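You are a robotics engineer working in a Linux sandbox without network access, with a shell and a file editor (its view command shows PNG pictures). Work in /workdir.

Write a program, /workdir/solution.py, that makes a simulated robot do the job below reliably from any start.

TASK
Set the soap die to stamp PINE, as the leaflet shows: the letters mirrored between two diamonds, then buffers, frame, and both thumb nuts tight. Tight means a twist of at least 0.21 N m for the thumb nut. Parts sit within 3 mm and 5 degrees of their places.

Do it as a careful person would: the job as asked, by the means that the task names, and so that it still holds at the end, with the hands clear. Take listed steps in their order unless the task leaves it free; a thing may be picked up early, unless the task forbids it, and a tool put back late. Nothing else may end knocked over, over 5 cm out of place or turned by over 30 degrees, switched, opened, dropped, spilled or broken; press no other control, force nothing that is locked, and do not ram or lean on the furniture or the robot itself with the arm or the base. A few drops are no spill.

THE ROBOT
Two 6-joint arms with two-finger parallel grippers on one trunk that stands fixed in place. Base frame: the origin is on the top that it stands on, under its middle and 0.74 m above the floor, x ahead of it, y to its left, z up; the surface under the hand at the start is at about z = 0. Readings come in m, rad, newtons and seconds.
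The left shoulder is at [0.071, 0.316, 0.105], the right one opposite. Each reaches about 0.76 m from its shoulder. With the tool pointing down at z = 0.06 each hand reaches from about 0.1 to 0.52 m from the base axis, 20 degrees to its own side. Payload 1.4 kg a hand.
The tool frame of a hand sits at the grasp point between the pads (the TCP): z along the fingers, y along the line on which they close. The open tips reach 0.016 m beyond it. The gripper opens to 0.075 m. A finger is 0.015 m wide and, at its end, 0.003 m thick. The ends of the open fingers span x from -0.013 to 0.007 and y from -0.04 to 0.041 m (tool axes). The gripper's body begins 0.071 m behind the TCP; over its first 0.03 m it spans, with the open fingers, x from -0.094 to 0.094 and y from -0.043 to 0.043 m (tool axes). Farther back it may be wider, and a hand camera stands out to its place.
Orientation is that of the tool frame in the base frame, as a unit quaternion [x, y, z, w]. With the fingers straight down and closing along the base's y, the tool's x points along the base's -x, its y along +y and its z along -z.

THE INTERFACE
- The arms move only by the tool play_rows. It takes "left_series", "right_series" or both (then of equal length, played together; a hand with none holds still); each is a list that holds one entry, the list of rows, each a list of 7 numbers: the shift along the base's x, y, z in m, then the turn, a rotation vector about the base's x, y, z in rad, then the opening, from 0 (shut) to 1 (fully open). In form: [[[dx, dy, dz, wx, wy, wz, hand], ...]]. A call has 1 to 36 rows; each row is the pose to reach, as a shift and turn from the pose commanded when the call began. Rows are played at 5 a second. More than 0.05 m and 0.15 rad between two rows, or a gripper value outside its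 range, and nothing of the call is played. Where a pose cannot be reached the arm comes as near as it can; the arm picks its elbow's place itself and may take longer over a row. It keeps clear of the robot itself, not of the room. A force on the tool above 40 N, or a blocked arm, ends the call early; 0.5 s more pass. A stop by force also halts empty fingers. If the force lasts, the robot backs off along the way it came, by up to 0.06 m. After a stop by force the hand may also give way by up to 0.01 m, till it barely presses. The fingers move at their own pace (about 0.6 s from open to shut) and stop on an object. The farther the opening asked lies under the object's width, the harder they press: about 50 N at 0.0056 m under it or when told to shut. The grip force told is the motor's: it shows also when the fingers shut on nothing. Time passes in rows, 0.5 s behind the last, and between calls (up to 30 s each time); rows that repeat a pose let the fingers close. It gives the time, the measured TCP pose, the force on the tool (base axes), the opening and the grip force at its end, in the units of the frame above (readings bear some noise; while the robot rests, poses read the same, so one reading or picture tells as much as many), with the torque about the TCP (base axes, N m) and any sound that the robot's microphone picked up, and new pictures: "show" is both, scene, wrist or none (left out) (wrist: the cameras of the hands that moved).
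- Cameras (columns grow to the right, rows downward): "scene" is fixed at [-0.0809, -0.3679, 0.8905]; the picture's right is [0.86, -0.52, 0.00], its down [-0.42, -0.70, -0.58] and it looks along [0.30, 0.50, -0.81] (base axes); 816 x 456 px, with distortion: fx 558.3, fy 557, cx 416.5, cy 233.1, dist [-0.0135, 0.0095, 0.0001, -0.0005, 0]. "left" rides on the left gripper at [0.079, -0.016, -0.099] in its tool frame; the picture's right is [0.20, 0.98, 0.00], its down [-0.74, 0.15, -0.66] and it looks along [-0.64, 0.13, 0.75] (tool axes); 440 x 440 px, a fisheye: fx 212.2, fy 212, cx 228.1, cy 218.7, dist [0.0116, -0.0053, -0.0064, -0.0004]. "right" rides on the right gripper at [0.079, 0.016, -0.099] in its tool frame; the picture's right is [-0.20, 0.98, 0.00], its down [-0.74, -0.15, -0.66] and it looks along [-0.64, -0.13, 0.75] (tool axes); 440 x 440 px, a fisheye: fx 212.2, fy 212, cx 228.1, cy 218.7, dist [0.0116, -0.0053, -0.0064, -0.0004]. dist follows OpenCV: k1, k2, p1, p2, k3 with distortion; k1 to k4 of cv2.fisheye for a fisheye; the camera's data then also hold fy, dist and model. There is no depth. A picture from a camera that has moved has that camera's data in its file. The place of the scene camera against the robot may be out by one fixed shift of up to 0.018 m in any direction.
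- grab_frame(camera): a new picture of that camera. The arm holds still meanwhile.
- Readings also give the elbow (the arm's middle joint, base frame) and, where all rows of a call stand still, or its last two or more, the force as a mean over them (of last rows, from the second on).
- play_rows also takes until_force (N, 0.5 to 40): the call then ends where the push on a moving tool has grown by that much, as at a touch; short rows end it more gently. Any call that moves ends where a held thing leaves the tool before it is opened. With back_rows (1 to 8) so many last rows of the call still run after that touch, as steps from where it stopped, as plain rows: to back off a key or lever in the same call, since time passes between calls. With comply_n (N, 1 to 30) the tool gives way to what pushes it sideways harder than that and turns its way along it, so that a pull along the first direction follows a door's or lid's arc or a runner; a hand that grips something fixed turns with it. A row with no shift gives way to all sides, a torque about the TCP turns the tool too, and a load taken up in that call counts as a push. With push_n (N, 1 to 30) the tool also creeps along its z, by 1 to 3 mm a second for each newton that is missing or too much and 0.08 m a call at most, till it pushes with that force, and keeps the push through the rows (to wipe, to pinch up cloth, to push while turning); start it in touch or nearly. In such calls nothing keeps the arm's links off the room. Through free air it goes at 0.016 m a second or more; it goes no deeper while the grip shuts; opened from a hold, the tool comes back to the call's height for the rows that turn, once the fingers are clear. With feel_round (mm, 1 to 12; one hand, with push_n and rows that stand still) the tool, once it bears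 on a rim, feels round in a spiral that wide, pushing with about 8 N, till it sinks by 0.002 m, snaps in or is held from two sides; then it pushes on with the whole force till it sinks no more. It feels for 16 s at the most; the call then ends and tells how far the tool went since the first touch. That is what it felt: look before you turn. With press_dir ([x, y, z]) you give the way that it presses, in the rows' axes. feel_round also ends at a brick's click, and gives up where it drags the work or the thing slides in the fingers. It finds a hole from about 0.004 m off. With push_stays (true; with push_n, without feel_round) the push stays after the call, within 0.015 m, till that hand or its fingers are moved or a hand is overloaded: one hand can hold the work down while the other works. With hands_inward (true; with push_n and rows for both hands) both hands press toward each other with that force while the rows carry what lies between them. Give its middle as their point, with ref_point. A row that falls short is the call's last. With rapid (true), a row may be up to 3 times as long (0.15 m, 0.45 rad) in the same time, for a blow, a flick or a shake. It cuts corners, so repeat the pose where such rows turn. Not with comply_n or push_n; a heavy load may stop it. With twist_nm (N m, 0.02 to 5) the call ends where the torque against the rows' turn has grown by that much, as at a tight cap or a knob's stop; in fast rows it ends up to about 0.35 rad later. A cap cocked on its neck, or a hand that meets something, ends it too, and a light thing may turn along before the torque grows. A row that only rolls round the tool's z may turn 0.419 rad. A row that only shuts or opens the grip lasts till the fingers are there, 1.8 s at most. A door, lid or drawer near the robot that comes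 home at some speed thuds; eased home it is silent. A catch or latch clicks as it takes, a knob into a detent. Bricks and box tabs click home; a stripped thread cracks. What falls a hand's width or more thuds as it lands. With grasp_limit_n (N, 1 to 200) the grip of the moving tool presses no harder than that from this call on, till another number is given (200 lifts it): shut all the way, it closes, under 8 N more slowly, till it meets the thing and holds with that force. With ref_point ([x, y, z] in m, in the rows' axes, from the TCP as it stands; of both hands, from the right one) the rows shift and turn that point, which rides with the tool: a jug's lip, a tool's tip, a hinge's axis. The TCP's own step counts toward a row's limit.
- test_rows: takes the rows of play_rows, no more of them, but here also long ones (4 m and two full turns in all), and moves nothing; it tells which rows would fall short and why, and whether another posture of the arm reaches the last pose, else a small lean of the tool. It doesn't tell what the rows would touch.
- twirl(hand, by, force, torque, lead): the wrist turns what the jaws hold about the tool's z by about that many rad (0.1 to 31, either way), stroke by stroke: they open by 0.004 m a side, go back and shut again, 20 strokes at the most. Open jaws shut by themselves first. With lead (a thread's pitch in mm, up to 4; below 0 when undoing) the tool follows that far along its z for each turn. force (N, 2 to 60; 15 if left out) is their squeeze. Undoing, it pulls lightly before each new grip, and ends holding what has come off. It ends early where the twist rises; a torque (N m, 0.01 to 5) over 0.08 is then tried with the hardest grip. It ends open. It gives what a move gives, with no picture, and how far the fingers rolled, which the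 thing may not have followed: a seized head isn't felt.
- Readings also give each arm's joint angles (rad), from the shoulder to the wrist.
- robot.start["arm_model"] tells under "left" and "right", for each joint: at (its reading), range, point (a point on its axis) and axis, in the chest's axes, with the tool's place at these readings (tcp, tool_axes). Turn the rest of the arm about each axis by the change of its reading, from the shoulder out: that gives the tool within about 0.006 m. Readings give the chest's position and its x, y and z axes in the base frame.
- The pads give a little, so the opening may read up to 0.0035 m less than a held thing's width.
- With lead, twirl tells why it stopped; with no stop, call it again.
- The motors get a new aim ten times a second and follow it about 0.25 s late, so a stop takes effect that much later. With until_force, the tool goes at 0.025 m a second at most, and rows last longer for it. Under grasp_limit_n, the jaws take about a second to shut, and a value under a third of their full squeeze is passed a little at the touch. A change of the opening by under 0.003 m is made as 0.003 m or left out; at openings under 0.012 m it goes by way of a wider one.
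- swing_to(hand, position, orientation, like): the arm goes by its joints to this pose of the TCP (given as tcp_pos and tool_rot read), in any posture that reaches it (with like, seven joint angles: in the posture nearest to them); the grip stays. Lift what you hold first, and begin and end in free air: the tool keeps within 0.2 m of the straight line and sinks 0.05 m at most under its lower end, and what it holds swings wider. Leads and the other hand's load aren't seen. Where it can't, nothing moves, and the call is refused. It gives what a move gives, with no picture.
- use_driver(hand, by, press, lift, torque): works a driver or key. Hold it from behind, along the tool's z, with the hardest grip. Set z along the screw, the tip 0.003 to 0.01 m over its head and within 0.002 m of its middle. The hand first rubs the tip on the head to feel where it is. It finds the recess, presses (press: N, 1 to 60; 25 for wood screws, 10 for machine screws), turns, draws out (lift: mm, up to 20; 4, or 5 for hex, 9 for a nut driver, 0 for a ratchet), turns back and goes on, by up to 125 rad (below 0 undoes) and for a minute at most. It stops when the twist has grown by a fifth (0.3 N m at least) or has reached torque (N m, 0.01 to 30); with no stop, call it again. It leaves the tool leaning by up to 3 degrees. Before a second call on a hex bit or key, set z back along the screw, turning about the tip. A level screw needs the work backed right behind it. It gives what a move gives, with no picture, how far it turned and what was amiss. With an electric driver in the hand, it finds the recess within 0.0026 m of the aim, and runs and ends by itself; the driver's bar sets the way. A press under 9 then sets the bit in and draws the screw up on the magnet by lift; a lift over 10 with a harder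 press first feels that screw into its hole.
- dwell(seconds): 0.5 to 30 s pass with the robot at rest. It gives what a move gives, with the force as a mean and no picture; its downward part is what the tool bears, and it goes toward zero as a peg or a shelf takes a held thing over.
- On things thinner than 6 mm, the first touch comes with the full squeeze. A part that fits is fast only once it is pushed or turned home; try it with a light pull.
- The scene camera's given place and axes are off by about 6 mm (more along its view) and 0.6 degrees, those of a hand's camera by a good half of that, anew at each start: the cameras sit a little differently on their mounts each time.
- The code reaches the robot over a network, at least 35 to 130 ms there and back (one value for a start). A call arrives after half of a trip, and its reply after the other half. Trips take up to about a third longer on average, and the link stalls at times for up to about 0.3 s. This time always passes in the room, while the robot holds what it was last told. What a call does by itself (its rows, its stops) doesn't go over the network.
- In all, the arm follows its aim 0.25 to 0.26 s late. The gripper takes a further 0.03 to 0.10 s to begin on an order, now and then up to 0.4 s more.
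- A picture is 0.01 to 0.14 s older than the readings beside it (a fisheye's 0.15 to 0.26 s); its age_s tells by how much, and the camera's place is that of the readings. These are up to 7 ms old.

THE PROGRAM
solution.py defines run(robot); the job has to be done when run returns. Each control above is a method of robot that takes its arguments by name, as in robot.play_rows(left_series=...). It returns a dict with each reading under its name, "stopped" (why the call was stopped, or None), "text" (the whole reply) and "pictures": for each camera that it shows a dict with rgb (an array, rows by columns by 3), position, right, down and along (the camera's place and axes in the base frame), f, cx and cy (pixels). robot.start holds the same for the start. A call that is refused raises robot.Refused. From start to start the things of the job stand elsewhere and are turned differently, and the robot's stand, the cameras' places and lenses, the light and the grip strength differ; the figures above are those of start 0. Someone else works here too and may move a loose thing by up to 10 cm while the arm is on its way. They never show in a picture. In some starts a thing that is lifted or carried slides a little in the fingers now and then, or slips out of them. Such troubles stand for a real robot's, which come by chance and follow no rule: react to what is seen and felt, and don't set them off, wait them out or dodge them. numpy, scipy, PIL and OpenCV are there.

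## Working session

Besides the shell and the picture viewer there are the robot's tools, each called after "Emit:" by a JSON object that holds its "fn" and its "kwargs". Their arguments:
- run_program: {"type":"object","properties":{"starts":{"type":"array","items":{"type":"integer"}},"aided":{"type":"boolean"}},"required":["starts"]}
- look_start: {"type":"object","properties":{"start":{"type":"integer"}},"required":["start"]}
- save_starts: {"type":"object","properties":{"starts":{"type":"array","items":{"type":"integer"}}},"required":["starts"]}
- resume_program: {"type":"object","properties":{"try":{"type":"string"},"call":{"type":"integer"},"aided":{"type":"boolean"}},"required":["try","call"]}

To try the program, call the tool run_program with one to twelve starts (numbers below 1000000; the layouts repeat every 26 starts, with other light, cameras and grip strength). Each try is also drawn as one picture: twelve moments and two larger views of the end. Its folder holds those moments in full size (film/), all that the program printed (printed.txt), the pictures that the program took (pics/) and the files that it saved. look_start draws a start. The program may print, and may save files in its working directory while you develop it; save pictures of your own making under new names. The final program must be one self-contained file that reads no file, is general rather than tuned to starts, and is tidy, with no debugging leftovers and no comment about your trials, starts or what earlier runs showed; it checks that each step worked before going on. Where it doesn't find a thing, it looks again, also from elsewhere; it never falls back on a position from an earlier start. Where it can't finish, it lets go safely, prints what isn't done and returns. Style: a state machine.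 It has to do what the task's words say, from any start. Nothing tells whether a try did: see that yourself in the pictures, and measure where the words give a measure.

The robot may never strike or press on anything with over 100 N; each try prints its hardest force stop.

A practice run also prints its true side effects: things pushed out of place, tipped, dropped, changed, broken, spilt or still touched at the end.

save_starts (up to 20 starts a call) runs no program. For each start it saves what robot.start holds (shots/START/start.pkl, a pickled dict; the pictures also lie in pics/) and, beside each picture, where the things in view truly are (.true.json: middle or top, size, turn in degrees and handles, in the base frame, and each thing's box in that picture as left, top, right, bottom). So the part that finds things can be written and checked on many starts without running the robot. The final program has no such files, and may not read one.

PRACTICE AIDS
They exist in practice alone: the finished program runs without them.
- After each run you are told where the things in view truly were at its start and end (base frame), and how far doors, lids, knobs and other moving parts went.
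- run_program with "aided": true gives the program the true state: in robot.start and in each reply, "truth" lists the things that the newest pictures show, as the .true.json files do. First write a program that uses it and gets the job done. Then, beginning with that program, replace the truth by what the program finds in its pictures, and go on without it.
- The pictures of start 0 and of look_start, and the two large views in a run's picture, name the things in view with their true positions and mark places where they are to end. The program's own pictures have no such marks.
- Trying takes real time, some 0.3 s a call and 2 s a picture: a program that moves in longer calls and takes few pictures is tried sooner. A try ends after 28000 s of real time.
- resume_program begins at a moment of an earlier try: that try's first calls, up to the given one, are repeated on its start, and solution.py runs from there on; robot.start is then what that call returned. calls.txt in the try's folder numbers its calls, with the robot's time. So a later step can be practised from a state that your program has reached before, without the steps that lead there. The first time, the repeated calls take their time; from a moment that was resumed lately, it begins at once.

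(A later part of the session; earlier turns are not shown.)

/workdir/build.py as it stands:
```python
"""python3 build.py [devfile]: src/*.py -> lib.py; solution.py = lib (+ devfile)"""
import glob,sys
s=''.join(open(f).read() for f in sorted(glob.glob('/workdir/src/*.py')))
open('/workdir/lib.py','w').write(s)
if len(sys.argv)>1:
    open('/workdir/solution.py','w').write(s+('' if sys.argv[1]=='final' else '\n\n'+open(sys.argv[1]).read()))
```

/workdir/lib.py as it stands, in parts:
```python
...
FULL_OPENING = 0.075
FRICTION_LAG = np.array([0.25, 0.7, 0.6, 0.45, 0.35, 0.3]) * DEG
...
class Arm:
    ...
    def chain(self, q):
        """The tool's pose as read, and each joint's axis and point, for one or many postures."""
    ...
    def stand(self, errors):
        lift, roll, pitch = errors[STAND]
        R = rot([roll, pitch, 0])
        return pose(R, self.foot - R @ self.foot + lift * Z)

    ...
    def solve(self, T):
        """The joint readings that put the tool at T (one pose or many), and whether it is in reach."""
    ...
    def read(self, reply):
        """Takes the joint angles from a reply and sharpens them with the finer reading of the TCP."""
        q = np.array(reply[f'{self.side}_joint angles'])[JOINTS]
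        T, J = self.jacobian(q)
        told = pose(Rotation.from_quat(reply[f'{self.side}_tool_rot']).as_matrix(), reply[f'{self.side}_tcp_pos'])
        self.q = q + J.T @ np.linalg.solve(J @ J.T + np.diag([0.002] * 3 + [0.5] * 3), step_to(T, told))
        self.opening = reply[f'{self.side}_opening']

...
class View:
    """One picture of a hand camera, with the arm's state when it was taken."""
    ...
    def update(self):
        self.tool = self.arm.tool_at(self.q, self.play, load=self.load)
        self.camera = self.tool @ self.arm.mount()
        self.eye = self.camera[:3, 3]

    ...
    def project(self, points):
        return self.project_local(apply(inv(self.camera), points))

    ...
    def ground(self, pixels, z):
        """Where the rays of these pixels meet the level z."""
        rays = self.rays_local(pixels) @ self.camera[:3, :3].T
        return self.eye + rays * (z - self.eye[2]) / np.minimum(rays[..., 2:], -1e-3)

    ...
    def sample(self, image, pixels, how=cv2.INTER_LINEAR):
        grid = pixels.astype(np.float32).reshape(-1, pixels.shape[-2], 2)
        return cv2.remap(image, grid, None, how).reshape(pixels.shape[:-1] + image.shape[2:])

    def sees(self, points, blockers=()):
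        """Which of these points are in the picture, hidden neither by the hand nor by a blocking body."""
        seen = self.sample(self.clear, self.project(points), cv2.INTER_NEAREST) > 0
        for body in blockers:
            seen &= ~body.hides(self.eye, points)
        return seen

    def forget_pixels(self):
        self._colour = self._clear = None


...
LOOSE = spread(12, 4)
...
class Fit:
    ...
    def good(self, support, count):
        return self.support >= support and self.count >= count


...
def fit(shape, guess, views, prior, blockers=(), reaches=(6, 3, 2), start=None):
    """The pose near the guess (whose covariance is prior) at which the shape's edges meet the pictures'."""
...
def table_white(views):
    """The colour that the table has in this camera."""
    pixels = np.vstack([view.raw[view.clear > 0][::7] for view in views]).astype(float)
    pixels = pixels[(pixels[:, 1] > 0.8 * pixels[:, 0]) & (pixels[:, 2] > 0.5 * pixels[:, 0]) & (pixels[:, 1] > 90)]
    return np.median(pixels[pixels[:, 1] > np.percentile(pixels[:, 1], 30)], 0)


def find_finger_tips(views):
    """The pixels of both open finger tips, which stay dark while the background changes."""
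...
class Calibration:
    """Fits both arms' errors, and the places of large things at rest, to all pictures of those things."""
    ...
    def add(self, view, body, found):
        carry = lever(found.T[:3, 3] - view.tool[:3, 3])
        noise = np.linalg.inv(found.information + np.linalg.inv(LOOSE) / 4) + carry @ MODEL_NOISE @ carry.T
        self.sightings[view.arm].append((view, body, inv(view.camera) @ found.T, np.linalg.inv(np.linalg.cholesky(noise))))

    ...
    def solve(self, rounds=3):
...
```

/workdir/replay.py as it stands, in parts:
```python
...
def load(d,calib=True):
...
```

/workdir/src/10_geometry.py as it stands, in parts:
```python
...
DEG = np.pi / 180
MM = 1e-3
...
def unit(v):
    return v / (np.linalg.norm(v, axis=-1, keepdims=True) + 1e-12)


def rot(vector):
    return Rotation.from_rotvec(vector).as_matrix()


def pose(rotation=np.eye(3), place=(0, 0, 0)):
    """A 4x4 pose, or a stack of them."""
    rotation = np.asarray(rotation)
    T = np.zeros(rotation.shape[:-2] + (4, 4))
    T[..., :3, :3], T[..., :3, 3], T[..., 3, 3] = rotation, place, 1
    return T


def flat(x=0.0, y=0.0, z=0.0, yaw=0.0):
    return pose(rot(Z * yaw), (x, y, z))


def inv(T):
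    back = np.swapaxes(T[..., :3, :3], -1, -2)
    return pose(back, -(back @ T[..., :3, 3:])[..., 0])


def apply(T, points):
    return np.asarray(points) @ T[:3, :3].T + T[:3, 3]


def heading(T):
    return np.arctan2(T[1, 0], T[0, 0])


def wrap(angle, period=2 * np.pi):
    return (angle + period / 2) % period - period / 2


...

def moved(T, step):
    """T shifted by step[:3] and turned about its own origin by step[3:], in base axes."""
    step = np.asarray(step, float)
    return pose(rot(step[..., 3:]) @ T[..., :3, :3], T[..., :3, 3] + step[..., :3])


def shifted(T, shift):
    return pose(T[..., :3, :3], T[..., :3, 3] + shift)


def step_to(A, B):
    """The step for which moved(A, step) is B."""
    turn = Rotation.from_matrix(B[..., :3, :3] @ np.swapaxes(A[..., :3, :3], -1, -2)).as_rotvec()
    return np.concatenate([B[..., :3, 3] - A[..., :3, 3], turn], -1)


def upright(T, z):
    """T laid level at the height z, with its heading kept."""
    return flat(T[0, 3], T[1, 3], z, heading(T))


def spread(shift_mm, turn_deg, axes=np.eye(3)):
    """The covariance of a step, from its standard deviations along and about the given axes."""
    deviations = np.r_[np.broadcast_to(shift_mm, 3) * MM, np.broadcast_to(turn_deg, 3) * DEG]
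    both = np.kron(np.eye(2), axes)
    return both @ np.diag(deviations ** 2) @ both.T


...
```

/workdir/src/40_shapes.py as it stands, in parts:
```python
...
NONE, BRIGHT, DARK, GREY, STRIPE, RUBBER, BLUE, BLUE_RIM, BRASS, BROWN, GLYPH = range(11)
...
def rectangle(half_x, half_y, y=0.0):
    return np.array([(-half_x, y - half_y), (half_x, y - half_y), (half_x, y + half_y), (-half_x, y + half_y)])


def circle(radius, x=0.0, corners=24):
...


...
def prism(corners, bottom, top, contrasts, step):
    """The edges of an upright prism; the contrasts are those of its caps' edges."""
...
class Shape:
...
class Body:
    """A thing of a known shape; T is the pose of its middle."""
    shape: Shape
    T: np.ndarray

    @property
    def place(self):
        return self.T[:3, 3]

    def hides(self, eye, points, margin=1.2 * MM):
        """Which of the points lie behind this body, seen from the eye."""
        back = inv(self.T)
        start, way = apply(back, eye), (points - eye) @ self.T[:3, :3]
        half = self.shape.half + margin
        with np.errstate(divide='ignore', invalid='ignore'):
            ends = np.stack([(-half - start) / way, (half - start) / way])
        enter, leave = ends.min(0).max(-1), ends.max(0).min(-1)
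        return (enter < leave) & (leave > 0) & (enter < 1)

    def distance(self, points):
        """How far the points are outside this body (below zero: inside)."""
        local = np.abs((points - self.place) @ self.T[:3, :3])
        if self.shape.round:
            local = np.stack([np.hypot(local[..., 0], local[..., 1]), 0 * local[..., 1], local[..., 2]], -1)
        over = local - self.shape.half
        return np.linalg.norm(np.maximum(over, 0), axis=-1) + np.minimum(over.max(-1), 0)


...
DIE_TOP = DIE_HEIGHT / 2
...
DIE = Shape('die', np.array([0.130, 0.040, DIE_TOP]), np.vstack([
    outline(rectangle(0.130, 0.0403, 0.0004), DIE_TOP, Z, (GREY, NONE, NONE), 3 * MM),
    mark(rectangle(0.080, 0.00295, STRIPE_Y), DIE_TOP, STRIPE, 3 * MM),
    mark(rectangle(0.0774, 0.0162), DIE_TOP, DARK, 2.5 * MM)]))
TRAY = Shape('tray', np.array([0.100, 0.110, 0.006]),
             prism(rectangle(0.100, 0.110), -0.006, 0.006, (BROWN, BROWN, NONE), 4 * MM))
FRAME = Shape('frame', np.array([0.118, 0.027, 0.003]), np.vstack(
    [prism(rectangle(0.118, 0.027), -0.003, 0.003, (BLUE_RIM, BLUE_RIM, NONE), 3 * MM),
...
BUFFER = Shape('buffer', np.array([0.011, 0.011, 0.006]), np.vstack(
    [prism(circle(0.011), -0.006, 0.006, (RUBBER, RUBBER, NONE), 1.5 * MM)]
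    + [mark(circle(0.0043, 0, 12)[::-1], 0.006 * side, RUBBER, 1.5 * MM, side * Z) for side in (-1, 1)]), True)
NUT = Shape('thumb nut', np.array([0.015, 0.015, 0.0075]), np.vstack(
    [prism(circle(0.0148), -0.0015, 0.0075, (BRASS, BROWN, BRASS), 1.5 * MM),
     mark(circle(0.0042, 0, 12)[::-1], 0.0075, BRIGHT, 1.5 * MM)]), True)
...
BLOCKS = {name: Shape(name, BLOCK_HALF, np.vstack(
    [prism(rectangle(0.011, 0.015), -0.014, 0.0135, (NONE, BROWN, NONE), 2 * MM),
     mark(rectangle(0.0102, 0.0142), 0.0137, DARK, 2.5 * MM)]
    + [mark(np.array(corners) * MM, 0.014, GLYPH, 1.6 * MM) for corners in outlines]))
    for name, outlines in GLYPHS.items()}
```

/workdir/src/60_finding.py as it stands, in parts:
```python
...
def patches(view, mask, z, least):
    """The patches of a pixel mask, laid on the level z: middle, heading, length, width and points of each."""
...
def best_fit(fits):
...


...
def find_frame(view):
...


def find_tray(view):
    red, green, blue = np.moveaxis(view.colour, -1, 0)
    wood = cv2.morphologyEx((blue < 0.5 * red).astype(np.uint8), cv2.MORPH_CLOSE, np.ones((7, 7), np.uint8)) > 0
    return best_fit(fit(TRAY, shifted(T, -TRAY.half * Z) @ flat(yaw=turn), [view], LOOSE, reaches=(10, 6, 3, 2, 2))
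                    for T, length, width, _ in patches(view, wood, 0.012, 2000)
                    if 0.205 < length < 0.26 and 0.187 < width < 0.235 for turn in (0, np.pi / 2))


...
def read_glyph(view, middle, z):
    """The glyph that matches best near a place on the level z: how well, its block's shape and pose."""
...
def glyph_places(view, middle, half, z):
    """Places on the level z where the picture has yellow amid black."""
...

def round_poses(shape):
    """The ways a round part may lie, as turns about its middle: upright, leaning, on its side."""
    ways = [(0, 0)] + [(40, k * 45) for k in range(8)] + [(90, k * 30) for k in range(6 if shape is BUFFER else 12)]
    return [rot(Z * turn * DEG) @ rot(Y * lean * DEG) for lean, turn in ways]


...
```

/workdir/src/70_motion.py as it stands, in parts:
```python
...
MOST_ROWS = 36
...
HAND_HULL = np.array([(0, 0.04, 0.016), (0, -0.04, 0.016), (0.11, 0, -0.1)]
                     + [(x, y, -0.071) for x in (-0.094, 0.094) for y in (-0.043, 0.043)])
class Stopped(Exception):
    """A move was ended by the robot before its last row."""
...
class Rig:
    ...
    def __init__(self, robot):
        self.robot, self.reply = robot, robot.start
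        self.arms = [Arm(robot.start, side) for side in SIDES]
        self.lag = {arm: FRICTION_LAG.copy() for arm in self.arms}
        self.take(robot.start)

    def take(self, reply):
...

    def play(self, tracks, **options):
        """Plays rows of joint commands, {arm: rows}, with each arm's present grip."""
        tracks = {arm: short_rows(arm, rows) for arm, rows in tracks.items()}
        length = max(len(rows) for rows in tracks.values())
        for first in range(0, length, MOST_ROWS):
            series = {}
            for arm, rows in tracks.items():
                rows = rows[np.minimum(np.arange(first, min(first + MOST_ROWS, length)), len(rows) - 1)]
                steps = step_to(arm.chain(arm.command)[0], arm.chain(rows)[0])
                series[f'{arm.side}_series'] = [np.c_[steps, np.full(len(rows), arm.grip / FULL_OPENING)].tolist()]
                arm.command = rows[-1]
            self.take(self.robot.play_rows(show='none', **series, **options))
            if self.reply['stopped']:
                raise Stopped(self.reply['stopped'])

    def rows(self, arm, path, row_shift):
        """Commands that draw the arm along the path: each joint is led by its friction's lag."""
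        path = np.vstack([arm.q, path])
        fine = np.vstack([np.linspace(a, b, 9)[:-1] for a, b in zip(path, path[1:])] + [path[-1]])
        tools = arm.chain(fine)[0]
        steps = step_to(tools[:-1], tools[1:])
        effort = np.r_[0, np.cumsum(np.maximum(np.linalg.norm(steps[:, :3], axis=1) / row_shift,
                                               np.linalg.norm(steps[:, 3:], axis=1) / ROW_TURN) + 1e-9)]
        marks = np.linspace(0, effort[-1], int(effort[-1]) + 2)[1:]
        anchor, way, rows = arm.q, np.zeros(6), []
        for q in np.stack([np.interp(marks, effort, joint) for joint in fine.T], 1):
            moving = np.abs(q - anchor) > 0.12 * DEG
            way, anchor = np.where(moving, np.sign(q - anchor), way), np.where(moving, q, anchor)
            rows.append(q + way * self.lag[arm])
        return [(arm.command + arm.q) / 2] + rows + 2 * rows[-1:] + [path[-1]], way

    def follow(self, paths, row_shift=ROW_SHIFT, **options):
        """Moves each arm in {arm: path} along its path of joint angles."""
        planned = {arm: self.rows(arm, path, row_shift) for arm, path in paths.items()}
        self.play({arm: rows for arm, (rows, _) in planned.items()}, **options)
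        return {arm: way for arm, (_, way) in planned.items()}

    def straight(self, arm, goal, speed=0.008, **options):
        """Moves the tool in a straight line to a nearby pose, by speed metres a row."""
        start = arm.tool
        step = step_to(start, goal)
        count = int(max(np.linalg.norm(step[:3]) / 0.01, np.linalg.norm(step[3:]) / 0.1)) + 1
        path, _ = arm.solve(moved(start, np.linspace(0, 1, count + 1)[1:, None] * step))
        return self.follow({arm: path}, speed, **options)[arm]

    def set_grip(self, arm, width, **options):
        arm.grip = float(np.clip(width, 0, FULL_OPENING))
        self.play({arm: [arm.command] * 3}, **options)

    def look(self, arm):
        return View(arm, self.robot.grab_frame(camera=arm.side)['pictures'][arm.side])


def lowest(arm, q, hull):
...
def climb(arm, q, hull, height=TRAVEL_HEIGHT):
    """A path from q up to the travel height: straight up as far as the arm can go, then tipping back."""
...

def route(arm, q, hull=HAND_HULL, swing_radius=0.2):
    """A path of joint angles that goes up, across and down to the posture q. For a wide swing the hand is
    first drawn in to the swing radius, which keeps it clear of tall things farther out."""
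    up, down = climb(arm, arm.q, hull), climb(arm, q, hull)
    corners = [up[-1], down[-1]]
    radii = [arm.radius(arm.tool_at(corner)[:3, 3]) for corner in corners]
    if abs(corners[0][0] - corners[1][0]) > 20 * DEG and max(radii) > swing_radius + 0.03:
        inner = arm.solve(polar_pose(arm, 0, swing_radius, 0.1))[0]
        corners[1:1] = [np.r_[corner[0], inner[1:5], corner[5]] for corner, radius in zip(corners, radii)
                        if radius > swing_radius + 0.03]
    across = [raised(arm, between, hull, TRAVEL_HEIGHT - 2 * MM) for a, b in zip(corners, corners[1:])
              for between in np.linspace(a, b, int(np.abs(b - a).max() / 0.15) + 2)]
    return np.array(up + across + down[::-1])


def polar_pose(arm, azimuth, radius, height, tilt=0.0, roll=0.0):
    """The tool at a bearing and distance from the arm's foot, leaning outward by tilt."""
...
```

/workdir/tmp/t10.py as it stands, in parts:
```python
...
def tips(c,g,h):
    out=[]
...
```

```bash
cd /workdir && python3 - <<'E'
p='src/40_shapes.py'; s=open(p).read()
s=s.replace("""FRAME = Shape('frame',""","""BOARD = Shape('peg board', np.array([0.110, 0.022, 0.004]),
              prism(rectangle(0.110, 0.022), -0.004, 0.004, (BROWN, BROWN, NONE), 3 * MM))
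PEG = Shape('peg', np.array([0.003, 0.003, 0.008]), None, True)
STUD = Shape('stud', np.array([0.004, 0.004, 0.016]), None, True)
FRAME = Shape('frame',""")
s=s.replace("""    shape: Shape
    T: np.ndarray

    @property""","""    shape: Shape
    T: np.ndarray
    sure: bool = True

    @property""")
open(p,'w').write(s)
p='src/10_geometry.py'; s=open(p).read()
s=s.replace("""def moved(T, step):""","""def lean(T):
    return np.arccos(np.clip(T[..., 2, 2], -1, 1))


def moved(T, step):""")
open(p,'w').write(s)

p='src/60_finding.py'; s=open(p).read()
s=s.replace("""def find_tray(view):
    red, green, blue = np.moveaxis(view.colour, -1, 0)
    wood = cv2.morphologyEx((blue < 0.5 * red).astype(np.uint8), cv2.MORPH_CLOSE, np.ones((7, 7), np.uint8)) > 0
    return best_fit(fit(TRAY, shifted(T, -TRAY.half * Z) @ flat(yaw=turn), [view], LOOSE, reaches=(10, 6, 3, 2, 2))
                    for T, length, width, _ in patches(view, wood, 0.012, 2000)
                    if 0.205 < length < 0.26 and 0.187 < width < 0.235 for turn in (0, np.pi / 2))
""","""def wood_mask(view):
    red, green, blue = np.moveaxis(view.colour, -1, 0)
    return cv2.morphologyEx((blue < 0.52 * red).astype(np.uint8), cv2.MORPH_CLOSE, np.ones((7, 7), np.uint8)) > 0


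def find_tray(view):
    return best_fit(fit(TRAY, shifted(T, -TRAY.half * Z) @ flat(yaw=turn), [view], LOOSE, reaches=(10, 6, 3, 2, 2))
                    for T, length, width, _ in patches(view, wood_mask(view), 0.012, 2000)
                    if 0.205 < length < 0.26 and 0.187 < width < 0.235 for turn in (0, np.pi / 2))


def find_board(view):
    return best_fit(fit(BOARD, shifted(T, -BOARD.half * Z), [view], spread((15, 15, 1), (0.5, 0.5, 6)),
                        reaches=(12, 8, 5, 3, 2))
                    for T, length, width, _ in patches(view, wood_mask(view), 0.008, 600)
                    if 0.205 < length < 0.275 and 0.038 < width < 0.085)
""")
i=s.index("def round_poses")
s=s[:i]+'''def surfaces(shape):
    """The heights on which a loose part may stand: the table's and that of its own stand."""
    return np.array([0, {BUFFER: 0.008, NUT: 0.008, FRAME: 0.014}.get(shape, 0.005)])


def face_up(shape, T):
    """A buffer is the same either way up."""
    return T @ np.diag([1, -1, -1, 1]) if shape is BUFFER and T[2, 2] < 0 else T


def set_down(shape, found, views, blockers):
    """The fit of a part that stands level on a surface, where the pictures bear that out."""
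    heights = surfaces(shape) + shape.half[2]
    height = heights[np.argmin(np.abs(heights - found.T[2, 3]))]
    if lean(found.T) < 12 * DEG and abs(height - found.T[2, 3]) < 4 * MM:
        level = fit(shape, upright(found.T, height), views, spread((5, 5, 0.6), (0.4, 0.4, 6)), blockers, (4, 2, 2))
        if level.support > found.support - 0.06:
            return level
    return found


def fit_round(shape, place, views, blockers=()):
    """A round part near a place, whichever way it lies: upright, leaning or on its side."""
    ways = [(0, 0)] + [(40, k * 45) for k in range(8)] + [(90, k * 30) for k in range(6 if shape is BUFFER else 12)]
    fits = []
    for tip, turn in ways:
        guess = pose(rot(Z * turn * DEG) @ rot(Y * tip * DEG), place)
        fits.append(fit(shape, guess, views, spread((7, 7, 4), 15), blockers, (7, 4, 2, 2)))
        if fits[0].support > 0.72 and lean(fits[0].T) < 8 * DEG:
            break
    best = max(fits, key=lambda found: found.support)
    best.T = face_up(shape, best.T)
    return set_down(shape, best, views, blockers)


def on_paper(view, place):
    """Whether a place is ringed by white, as the drawings on the leaflet are."""
    ring = place + np.c_[circle(0.035), np.zeros(24)]
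    red, _, blue = view.sample(view.colour, view.project(ring)).T
    return np.mean((blue > 0.87 * red) & (red > 130)) > 0.3


def round_places(view, shape):
    """Where the picture has patches of a round part's colour and size."""
    mask = cv2.morphologyEx((rubber_mask if shape is BUFFER else brass_mask)(view).astype(np.uint8),
                            cv2.MORPH_OPEN, np.ones((2, 2), np.uint8)) > 0
    return [shifted(T, -0.006 * Z)[:3, 3] for T, length, width, _ in patches(view, mask, 0.018, 30)
            if 1.1 < length / shape.half[0] < 3.8 and width > 0.009 and not on_paper(view, T[:3, 3])]


def find_blocks(view, middle, half):
    """The type blocks that stand upright in a square round a place."""
    blocks = []
    for place in glyph_places(view, middle, half, 0.032):
        match, shape, T = read_glyph(view, place, 0.032)
        if match > 0.78:
            found = fit(shape, T, [view], spread((5, 5, 6), (3, 3, 6)), reaches=(4, 3, 2, 2))
            if found.good(0.47, 60):
                blocks.append(Body(shape, set_down(shape, found, [view], ()).T))
    return blocks
'''
open(p,'w').write(s)

p='src/70_motion.py'; s=open(p).read()
s=s.replace('''            self.take(self.robot.play_rows(show='none', **series, **options))
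            if self.reply['stopped']:
                raise Stopped(self.reply['stopped'])
''','''            self.take(self.robot.play_rows(show='none', **series, **options))
            trouble = self.reply['stopped'] or next((key for key in self.reply if 'out of reach' in key), None)
            if trouble:
                for arm in tracks:
                    self.anchor(arm)
                raise Stopped(trouble)

    def anchor(self, arm):
        """Commands the pose at which the arm stands, so that the command is known again."""
        arm.command = np.clip(arm.q, arm.limits[0] + 0.3 * DEG, arm.limits[1] - 0.3 * DEG)
        T = arm.chain(arm.command)[0]
        self.take(self.robot.swing_to(hand=arm.side, position=T[:3, 3].tolist(), like=np.insert(arm.q, 2, 0).tolist(),
                                      orientation=Rotation.from_matrix(T[:3, :3]).as_quat().tolist()))

    def allows(self, arm, path):
        """Whether the robot finds that a path keeps clear of itself."""
        rows = path[np.unique(np.linspace(0, len(path) - 1, MOST_ROWS).round().astype(int))]
        steps = step_to(arm.chain(arm.command)[0], arm.chain(rows)[0])
        series = {f'{arm.side}_series': [np.c_[steps, np.full(len(rows), arm.grip / FULL_OPENING)].tolist()]}
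        return not any('fall short' in key for key in self.robot.test_rows(**series))
''')
s=s.replace("        self.lag = {arm: FRICTION_LAG.copy() for arm in self.arms}\n","").replace("self.lag[arm]","FRICTION_LAG")
s=s.replace("""        return [(arm.command + arm.q) / 2] + rows + 2 * rows[-1:] + [path[-1]], way
""","""        return [(arm.command + arm.q) / 2] + rows + 2 * rows[-1:] + [path[-1]]
""")
s=s.replace("""        planned = {arm: self.rows(arm, path, row_shift) for arm, path in paths.items()}
        self.play({arm: rows for arm, (rows, _) in planned.items()}, **options)
        return {arm: way for arm, (_, way) in planned.items()}
""","""        self.play({arm: self.rows(arm, path, row_shift) for arm, path in paths.items()}, **options)
""")
s=s.replace("""        return self.follow({arm: path}, speed, **options)[arm]
""","""        self.follow({arm: path}, speed, **options)

    def settle(self, arm, goal, tolerance=0.7 * MM, tries=3):
        \"\"\"Nudges the tool till it stands at the goal.\"\"\"
        for _ in range(tries):
            miss = step_to(arm.tool, goal)
            if np.linalg.norm(miss * [1, 1, 0.5, 0.02, 0.02, 0.03]) < tolerance:
                break
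            self.straight(arm, goal)
""")
s=s.replace("def route(arm, q, hull=HAND_HULL, swing_radius=0.2):","def route(arm, q, hull=HAND_HULL, start=None, swing_radius=0.22):")
s=s.replace("climb(arm, arm.q, hull), climb","climb(arm, arm.q if start is None else start, hull), climb")
s+='''

def viewpoint(arm, place, height, roll=0.0):
    """The posture, with the tool as upright as it can be, from which the hand's camera looks at a place."""
    azimuth, radius = arm.azimuth(place), max(arm.radius(place), 0.17)
    for tilt in np.arange(0, 44, 4) * DEG:
        back = (height - 0.02) * np.tan(tilt)
        q, reached = arm.solve(polar_pose(arm, azimuth, radius - back, height, tilt, roll))
        if reached:
            return q
    return viewpoint(arm, place - 0.04 * unit((place - arm.foot) * [1, 1, 0]), height, roll)
'''
open(p,'w').write(s)
E
cat > src/80_scene.py <<'E'


# ---------------------------------------------------------------- knowing the scene

SURVEY_BEARINGS = ((20, -50), (-10, 0), (-50, 48))
SWEEP = ((0, 0, 0.14, 0, -85), (8, -0.03, 0.09, 0, -45), (-8, 0.04, 0.12, 12, 0), (0, 0, 0.09, 0, 50), (0, 0, 0.13, 0, 90))
LANDMARKS = ((DIE, find_die, DIE_TOP), (FRAME, find_frame, 0.017), (TRAY, find_tray, 0.006))
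STUD_X, STUD_TOP = 0.100, 0.052
PEG_PLACES = (-0.084, -0.028, 0.028, 0.084)


class Scene:
    """What is known of the things on the table, and the pictures it is known from."""

    def __init__(self, rig):
        self.rig = rig
        self.calibration = Calibration(rig.arms)
        self.views = [View(arm, rig.reply['pictures'][arm.side]) for arm in rig.arms]
        self.marks = {}
        self.board = None
        self.loose, self.seated = [], []

    @property
    def die(self):
        return self.marks[DIE]

    def nearest_arm(self, place):
        return min(self.rig.arms, key=lambda arm: arm.radius(place))

    def obstacles(self, without=None):
        bodies = [self.die] + [Body(STUD, self.die.T @ flat(x, 0, DIE_TOP + STUD.half[2])) for x in (-STUD_X, STUD_X)]
        if TRAY in self.marks:
            bodies.append(self.marks[TRAY])
        if self.board:
            bodies += [self.board] + [Body(PEG, self.board.T @ flat(x, 0, 0.004)) for x in PEG_PLACES]
        return [body for body in bodies + self.loose + self.seated if body is not without]

    def studs_and_seated(self):
        return self.obstacles()[1:3] + self.seated

    def snap(self, arm):
        view = self.rig.look(arm)
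        self.views.append(view)
        return view

    def learn_cameras(self):
        for arm in self.rig.arms:
            views = [view for view in self.views if view.arm is arm]
            arm.white = table_white(views)
            self.calibration.tips[arm] = views[0], find_finger_tips(views)
        self.calibrate()
        for view in self.views:
            view.forget_pixels()

    def calibrate(self, rounds=3):
        self.calibration.solve(rounds)
        for view in self.views:
            view.update()

    def find_landmarks(self, views):
        """Looks for the die, the frame and the tray, and learns the arms' errors from them."""
        for shape, find, height in LANDMARKS:
            if shape in self.marks:
                continue
            sightings = [(view, found) for view in views for found in [find(view)] if found and found.good(0.6, 100)]
            sightings.sort(key=lambda sighting: -sighting[1].support ** 3 * sighting[1].count)
            seen = [inv(view.camera) @ found.T for view, found in sightings]
            for (view, _), in_camera in zip(sightings, seen):
                T = view.camera @ in_camera
                mark = self.marks.setdefault(shape, Body(shape, upright(T, height)))
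                quarters = np.round(wrap(heading(mark.T) - heading(T)) / (np.pi / 2))
                found = fit(shape, T @ flat(yaw=quarters * np.pi / 2), [view], LOOSE, reaches=(5, 3, 2))
                if found.good(0.6, 90) and np.linalg.norm(found.T[:3, 3] - mark.place) < 0.05:
                    self.calibration.add(view, mark, found)
                    self.calibrate(2)

    def sight_landmarks(self, view, shapes, blockers=()):
        for shape in shapes:
            mark = self.marks.get(shape)
            if mark and np.linalg.norm(view.eye - mark.place) < 0.45:
                found = fit(shape, mark.T, [view], LOOSE, blockers, (10, 6, 3, 2, 2))
                if found.good(0.62, 90):
                    self.calibration.add(view, mark, found)
        self.calibrate(1)

    def die_in(self, view, blockers=()):
        """The die's pose as this view has it, which is the one to aim at from here."""
        found = fit(DIE, self.die.T, [view], spread((4, 4, 0.8), (0.25, 0.25, 1.5)),
                    self.studs_and_seated() + list(blockers), (5, 3, 2, 2))
        return found.T if found.good(0.5, 40) else self.die.T

    def note(self, body):
        """Keeps a sighting of a loose part, in place of what was thought to lie there."""
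        if any(np.linalg.norm(body.place - other.place) < 0.008 for other in self.seated):
            return
        same = [other for other in self.loose if np.linalg.norm((body.place - other.place)[:2]) < 0.018
                or (other.shape is body.shape and body.shape.name != 'diamond' and not body.shape.round)]
        if body.sure or not same:
            self.loose = [other for other in self.loose if other not in same] + [body]

    def forget(self, body):
        self.loose = [other for other in self.loose if other is not body]

    def scan(self, view, shapes):
        """Notes the loose parts of these shapes that a view shows."""
        if any(shape in BLOCKS.values() for shape in shapes):
            for body in find_blocks(view, view.ground(view.centre + (0, -25), 0.03), 0.16):
                if np.linalg.norm(body.place - view.eye) < 0.33:
                    self.note(body)
        if FRAME in shapes:
            found = find_frame(view)
            if found and found.good(0.6, 100):
                self.note(Body(FRAME, set_down(FRAME, found, [view], ()).T))
        for shape in {BUFFER, NUT} & set(shapes):
            others = [body for body in self.obstacles() if body.shape in BLOCKS.values()]
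            for place in round_places(view, shape):
                if np.linalg.norm(place - view.eye) < 0.5 and all(body.distance(place) > 0.006 for body in others):
                    found = fit_round(shape, place, [view])
                    if found.good(0.5, 40) and -0.002 < found.T[2, 3] < 0.07:
                        self.note(Body(shape, found.T, sure=False))

    def find_board(self, views):
        found = best_fit(found for view in views for found in [find_board(view)] if found and found.good(0.45, 80))
        if found:
            self.board = Body(BOARD, upright(found.T, BOARD.half[2]))

    def bare_table(self, points):
        """Which of these points some view shows as bare table."""
        bare = np.zeros(points.shape[:-1], bool)
        for view in self.views[:24]:
            red, green, blue = np.moveaxis(view.sample(view.colour, view.project(points)), -1, 0)
            view_bare = (red > 110) & (np.abs(green / (red + 1) - 0.94) < 0.05) & (np.abs(blue / (red + 1) - 0.74) < 0.1)
            bare |= view_bare & view.sees(points) & (np.linalg.norm(points - view.eye, axis=-1) < 0.5)
        return bare

    def free_spots(self, radius, without):
        """Places on the table with nothing within the radius, and clear of the arms' feet."""
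        x, y = np.meshgrid(np.arange(0.06, 0.47, 0.02), np.arange(-0.52, 0.53, 0.02))
        spots = np.c_[x.ravel(), y.ravel(), np.zeros(x.size)]
        keep = np.min([arm.radius(spots) for arm in self.rig.arms], 0) > 0.15 + radius / 3
        keep &= apply(inv(self.die.T), spots)[:, 1] < 0.06
        for body in self.obstacles(without):
            keep &= body.distance(spots + body.place * Z) > radius
        rings = np.vstack([np.c_[circle(radius * share, corners=12), np.zeros(12)] for share in (0.1, 0.4, 0.7, 1)])
        return spots[keep][self.bare_table(spots[keep][:, None] + rings).mean(1) > 0.97]
E
python3 build.py; cat > tmp/b1.py <<'E'
from replay import *
from sheet import sheet
D=pickle.load(open('tmp/views.pkl','rb')); ims=[]
for s,(V,B) in D.items():
    t=[t for v in V for t in v.truth or [] if t['name']=='peg board'][:1]
    print(s,t and (t[0]['centre'],t[0]['yaw']),[(i,round(r.support,2),r.count,(r.T[:2,3]*1e3).round().tolist(),round(heading(r.T)/DEG)) for i,v in enumerate(V) for r in [find_board(v)] if r and r.good(.45,80)][:4])
    for sh in (BUFFER,NUT):
        out=[]
        for i,v in enumerate(V[:8]):
            for p in round_places(v,sh):
                if np.linalg.norm(p-v.eye)<.5:
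                    r=fit_round(sh,p,[v]); out.append('%d:(%d,%d,%d)%.2f'%(i,*(r.T[:3,3]*1e3),r.support)) if r.support>.4 else 0
        print('  ',sh.name,{tuple(int(x*1e3) for x in t['centre']) for v in V for t in v.truth or [] if sh.name in t['name']},' '.join(out))
E
./py tmp/b1.py
```

```text
0 ([0.212, -0.115, 0.008], -123.0) [(6, np.float64(0.75), 159, [215.0, -122.0], 58), (7, np.float64(0.93), 172, [214.0, -117.0], 58), (9, np.float64(0.95), 86, [332.0, 355.0], 24), (10, np.float64(0.72), 156, [222.0, -112.0], 58)]
   buffer {(256, -8, 11), (227, -92, 14)} 4:(258,-10,13)0.85 6:(257,-13,12)0.87 6:(229,-99,13)0.82 7:(229,-92,13)0.88 7:(256,-10,12)0.76
   thumb nut {(196, -139, 16), (166, -186, 16)} 0:(235,451,11)0.51 0:(286,335,13)0.51 0:(350,358,13)0.69 0:(358,500,12)0.52 2:(272,355,12)0.42 2:(243,405,12)0.45 2:(227,462,11)0.49 2:(333,381,11)0.44 2:(309,429,11)0.46 2:(288,488,11)0.48 2:(401,413,13)0.46 2:(373,458,11)0.46 2:(343,527,14)0.57 4:(274,356,11)0.42 4:(253,409,10)0.41 4:(222,475,14)0.42 4:(284,490,10)0.45 4:(312,443,12)0.46 4:(336,387,11)0.46 4:(345,530,14)0.50 4:(378,468,12)0.54 4:(402,410,12)0.43 6:(270,371,12)0.50 6:(341,388,11)0.46 6:(398,423,12)0.60 6:(169,-192,15)0.82 6:(199,-145,15)0.86 7:(171,-189,14)0.72 7:(198,-139,15)0.79
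1 ([0.038, -0.578, 0.008], -65.0) [(3, np.float64(0.8), 150, [58.0, -582.0], 116), (23, np.float64(0.89), 164, [57.0, -581.0], 116), (25, np.float64(0.88), 176, [57.0, -581.0], 117), (26, np.float64(0.98), 121, [56.0, -581.0], 117)]
   buffer {(2, -502, 14), (26, -553, 14)} 3:(21,-503,13)0.68 3:(44,-554,13)0.88
   thumb nut {(74, -654, 16), (50, -603, 16)} 3:(70,-605,15)0.77 3:(94,-656,15)0.75 4:(200,62,12)0.57 4:(255,-3,12)0.50 4:(261,59,9)0.55 4:(315,-80,15)0.55 4:(329,46,10)0.58 4:(322,-13,10)0.62 5:(311,-45,8)0.46 5:(313,21,10)0.65 6:(205,73,10)0.62 6:(187,16,11)0.46 6:(182,-52,13)0.59 6:(269,60,12)0.46 6:(260,-3,12)0.54 6:(335,51,7)0.46 6:(330,-11,13)0.58 6:(312,-77,14)0.63 7:(183,-19,11)0.44 7:(249,-29,11)0.48 7:(195,33,11)0.43 7:(312,-50,10)0.44 7:(260,30,12)0.64 7:(205,96,10)0.54 7:(329,20,13)0.44 7:(338,80,12)0.67
10 ([0.248, -0.122, 0.008], -126.0) [(5, np.float64(0.91), 174, [244.0, -125.0], 53), (6, np.float64(0.83), 124, [367.0, 347.0], 22), (7, np.float64(0.87), 176, [243.0, -125.0], 53), (9, np.float64(0.71), 138, [366.0, 346.0], 22)]
   buffer {(266, -125, 14), (298, -54, 14)} 4:(295,-57,13)0.82 5:(262,-127,13)0.94 5:(295,-56,13)0.93 6:(295,-58,13)0.82 7:(260,-128,13)0.92 7:(294,-57,13)0.91
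   thumb nut {(219, -180, 16), (402, -240, 8)} 0:(298,350,9)0.49 0:(281,406,12)0.46 0:(337,435,11)0.49 0:(361,379,11)0.48 0:(316,488,12)0.53 0:(373,522,14)0.43 0:(403,463,12)0.50 0:(425,396,9)0.44 1:(391,-248,15)0.80 2:(306,347,12)0.48 2:(278,397,12)0.45 2:(263,452,11)0.47 2:(371,367,11)0.49 2:(350,425,11)0.49 2:(324,476,11)0.45 2:(430,392,10)0.52 2:(414,452,12)0.53 2:(385,517,14)0.51 4:(262,467,13)0.42 4:(288,402,10)0.50 4:(311,351,12)0.43 4:(326,482,10)0.45 4:(348,428,12)0.56 4:(369,376,11)0.48 4:(386,517,12)0.53 4:(415,461,12)0.54 4:(434,408,13)0.47 5:(212,-179,12)0.82 5:(394,-247,11)0.84 7:(212,-182,15)0.80 7:(386,-245,15)0.82
14 ([0.463, -0.376, 0.008], -12.0) [(1, np.float64(0.94), 135, [479.0, -374.0], 169), (3, np.float64(0.88), 176, [479.0, -379.0], 169), (5, np.float64(0.9), 176, [479.0, -375.0], 169), (7, np.float64(0.88), 119, [476.0, -372.0], 168)]
   buffer {(370, -349, 14), (421, -354, 14)} 1:(385,-347,13)0.86 1:(435,-352,13)0.82 3:(385,-351,13)0.83 3:(436,-356,13)0.90 5:(384,-348,13)0.72 5:(436,-353,13)0.86 7:(382,-346,13)0.86 7:(433,-351,13)0.89
   thumb nut {(491, -382, 16), (546, -393, 16)} 1:(566,-389,12)0.84 3:(518,-383,7)0.73 3:(576,-395,7)0.75 4:(222,0,12)0.52 4:(291,124,11)0.42 5:(516,-384,7)0.80 5:(561,-392,15)0.78 6:(190,182,12)0.52 6:(165,119,12)0.43 6:(239,156,11)0.57 6:(212,94,12)0.53 6:(304,126,14)0.42 6:(269,63,12)0.56 6:(234,6,13)0.44 7:(127,95,11)0.48 7:(505,-379,15)0.79 7:(171,60,9)0.53 7:(227,33,9)0.48 7:(153,147,10)0.50 7:(213,125,12)0.57
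18 ([0.174, -0.484, 0.008], -75.0) [(3, np.float64(0.86), 172, [151.0, -487.0], 103), (5, np.float64(0.86), 97, [153.0, -485.0], 103), (23, np.float64(0.81), 176, [151.0, -495.0], 103), (24, np.float64(0.93), 149, [149.0, -486.0], 103)]
   buffer {(167, -457, 14), (162, -376, 14)} 3:(142,-379,11)0.85 3:(144,-460,13)0.81 5:(141,-378,14)0.86 5:(144,-458,13)0.85
   thumb nut {(181, -511, 16), (208, -595, 12)} 0:(317,208,12)0.58 0:(387,151,11)0.53 0:(385,91,10)0.48 0:(383,212,10)0.48 0:(451,97,11)0.47 0:(452,152,11)0.56 0:(445,213,12)0.72 2:(324,153,10)0.55 2:(326,209,11)0.61 2:(390,83,14)0.59 2:(396,148,14)0.63 2:(386,210,12)0.49 2:(457,82,14)0.67 2:(462,149,13)0.59 2:(443,208,9)0.55 3:(156,-515,15)0.81 3:(181,-602,12)0.73 4:(326,215,11)0.56 4:(324,155,10)0.50 4:(328,91,12)0.49 4:(394,212,11)0.46 4:(393,97,10)0.51 4:(462,209,13)0.52 4:(461,154,13)0.71 5:(156,-513,15)0.82 5:(182,-600,14)0.68 6:(329,215,11)0.44 6:(330,161,11)0.42 6:(393,210,12)0.47 6:(331,98,12)0.49 6:(401,157,12)0.50 6:(462,215,12)0.54 6:(469,154,14)0.67 7:(329,129,13)0.68 7:(399,129,13)0.51
19 ([0.214, -0.079, 0.008], -112.0) [(6, np.float64(0.92), 134, [222.0, -72.0], 70), (7, np.float64(0.97), 176, [222.0, -73.0], 70), (9, np.float64(0.94), 95, [223.0, -72.0], 70), (17, np.float64(0.81), 176, [217.0, -85.0], 70)]
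   buffer {(225, -53, 14), (246, -1, 14)} 4:(251,7,13)0.83 6:(251,6,13)0.86 7:(231,-46,13)0.90 7:(250,6,13)0.88
   thumb nut {(204, -105, 16), (153, -184, 10)} 0:(250,619,12)0.49 0:(277,566,10)0.48 0:(311,514,11)0.44 0:(303,651,11)0.66 0:(337,598,12)0.56 0:(361,545,8)0.52 0:(398,635,12)0.51 2:(305,525,12)0.42 2:(272,570,9)0.49 2:(238,631,13)0.54 2:(318,603,7)0.56 2:(295,665,13)0.50 2:(352,701,14)0.74 4:(274,579,9)0.54 4:(294,528,9)0.47 4:(292,673,15)0.61 4:(330,612,10)0.54 4:(362,561,10)0.49 4:(386,645,8)0.56 4:(417,597,9)0.52 6:(212,-98,15)0.84 6:(163,-176,14)0.66 7:(164,-180,12)0.86 7:(212,-99,15)0.81
23 ([0.192, -0.446, 0.008], -76.0) [(1, np.float64(0.82), 167, [204.0, -446.0], 105), (3, np.float64(0.98), 155, [204.0, -445.0], 105), (5, np.float64(0.74), 167, [205.0, -444.0], 105), (16, np.float64(0.86), 176, [205.0, -445.0], 105)]
   buffer {(185, -419, 14), (156, -329, 10)} 1:(164,-329,11)0.80 1:(196,-418,13)0.84 3:(197,-418,13)0.80 5:(165,-327,12)0.79 5:(196,-418,12)0.82
   thumb nut {(212, -528, 16), (199, -473, 16)} 0:(362,112,11)0.45 0:(377,46,12)0.42 1:(210,-472,15)0.75 1:(225,-527,15)0.81 2:(372,98,14)0.55 3:(211,-472,15)0.80 3:(225,-526,15)0.84 4:(244,82,13)0.45 4:(248,30,10)0.44 4:(259,-34,14)0.61 4:(306,89,11)0.44 4:(318,29,14)0.54 4:(327,-27,14)0.48 4:(373,110,7)0.49 4:(382,42,7)0.44 4:(395,-11,11)0.52 5:(210,-471,15)0.81 5:(225,-533,7)0.82 5:(329,18,13)0.46 5:(319,74,13)0.74 5:(388,87,14)0.63 5:(400,26,13)0.50 6:(247,90,11)0.48 6:(258,33,10)0.48 6:(325,34,12)0.53 6:(380,105,12)0.59 6:(334,-26,14)0.70 6:(385,44,7)0.55 6:(402,-15,14)0.58 7:(328,9,12)0.42 7:(325,68,13)0.50 7:(403,15,13)0.48 7:(390,79,13)0.62 7:(379,139,14)0.66
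4 ([0.149, -0.104, 0.008], -86.0) [(6, np.float64(0.89), 176, [144.0, -100.0], 94), (7, np.float64(0.82), 172, [143.0, -103.0], 95), (17, np.float64(0.77), 172, [144.0, -101.0], 95), (18, np.float64(0.88), 176, [144.0, -102.0], 95)]
   buffer {(147, -76, 14), (123, -17, 14)} 1:(415,-546,15)0.48 6:(118,-13,13)0.87 6:(141,-72,13)0.87 7:(140,-73,13)0.84 7:(116,-14,13)0.83
   thumb nut {(153, -221, 12), (151, -131, 16)} 0:(181,414,11)0.56 0:(193,474,13)0.46 0:(195,534,12)0.45 0:(249,412,12)0.52 0:(258,520,12)0.47 0:(326,511,12)0.44 1:(652,-294,17)0.66 2:(167,425,10)0.50 2:(237,422,11)0.44 2:(171,484,10)0.41 2:(183,553,13)0.53 2:(243,481,12)0.49 2:(250,536,12)0.52 2:(310,467,10)0.59 2:(318,533,12)0.59 4:(166,431,12)0.59 4:(236,427,12)0.48 4:(242,488,13)0.54 4:(249,538,11)0.64 4:(299,408,11)0.48 4:(310,474,11)0.51 4:(317,540,13)0.69 5:(153,-222,12)0.86 6:(145,-138,7)0.79 6:(147,-215,11)0.76 7:(148,-220,10)0.82 7:(146,-130,15)0.69
8 ([0.125, -0.592, 0.008], -68.0) [(3, np.float64(0.87), 176, [116.0, -590.0], 112), (18, np.float64(0.75), 137, [111.0, -579.0], 112), (20, np.float64(0.9), 172, [117.0, -589.0], 112), (21, np.float64(0.9), 149, [116.0, -589.0], 112)]
   buffer {(115, -566, 14), (66, -491, 11)} 3:(57,-488,11)0.89 3:(105,-564,13)0.81
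   thumb nut {(136, -618, 16), (156, -690, 16)} 3:(126,-616,15)0.73 3:(146,-698,7)0.87 4:(235,30,12)0.52 4:(244,-34,15)0.58 4:(254,-88,14)0.58 4:(302,36,13)0.57 4:(311,-19,12)0.53 4:(320,-79,13)0.56 5:(254,-43,12)0.50 5:(314,21,11)0.48 5:(321,-43,9)0.44 6:(174,25,12)0.47 6:(240,34,11)0.45 6:(179,-26,9)0.40 6:(305,54,7)0.43 6:(195,-100,15)0.58 6:(255,-28,13)0.59 6:(318,-12,11)0.50 6:(327,-69,11)0.58 7:(192,-61,11)0.43 7:(258,-51,12)0.47 7:(174,58,12)0.60 7:(251,10,13)0.45 7:(321,-48,10)0.41 7:(318,19,12)0.44 7:(307,80,14)0.64
```

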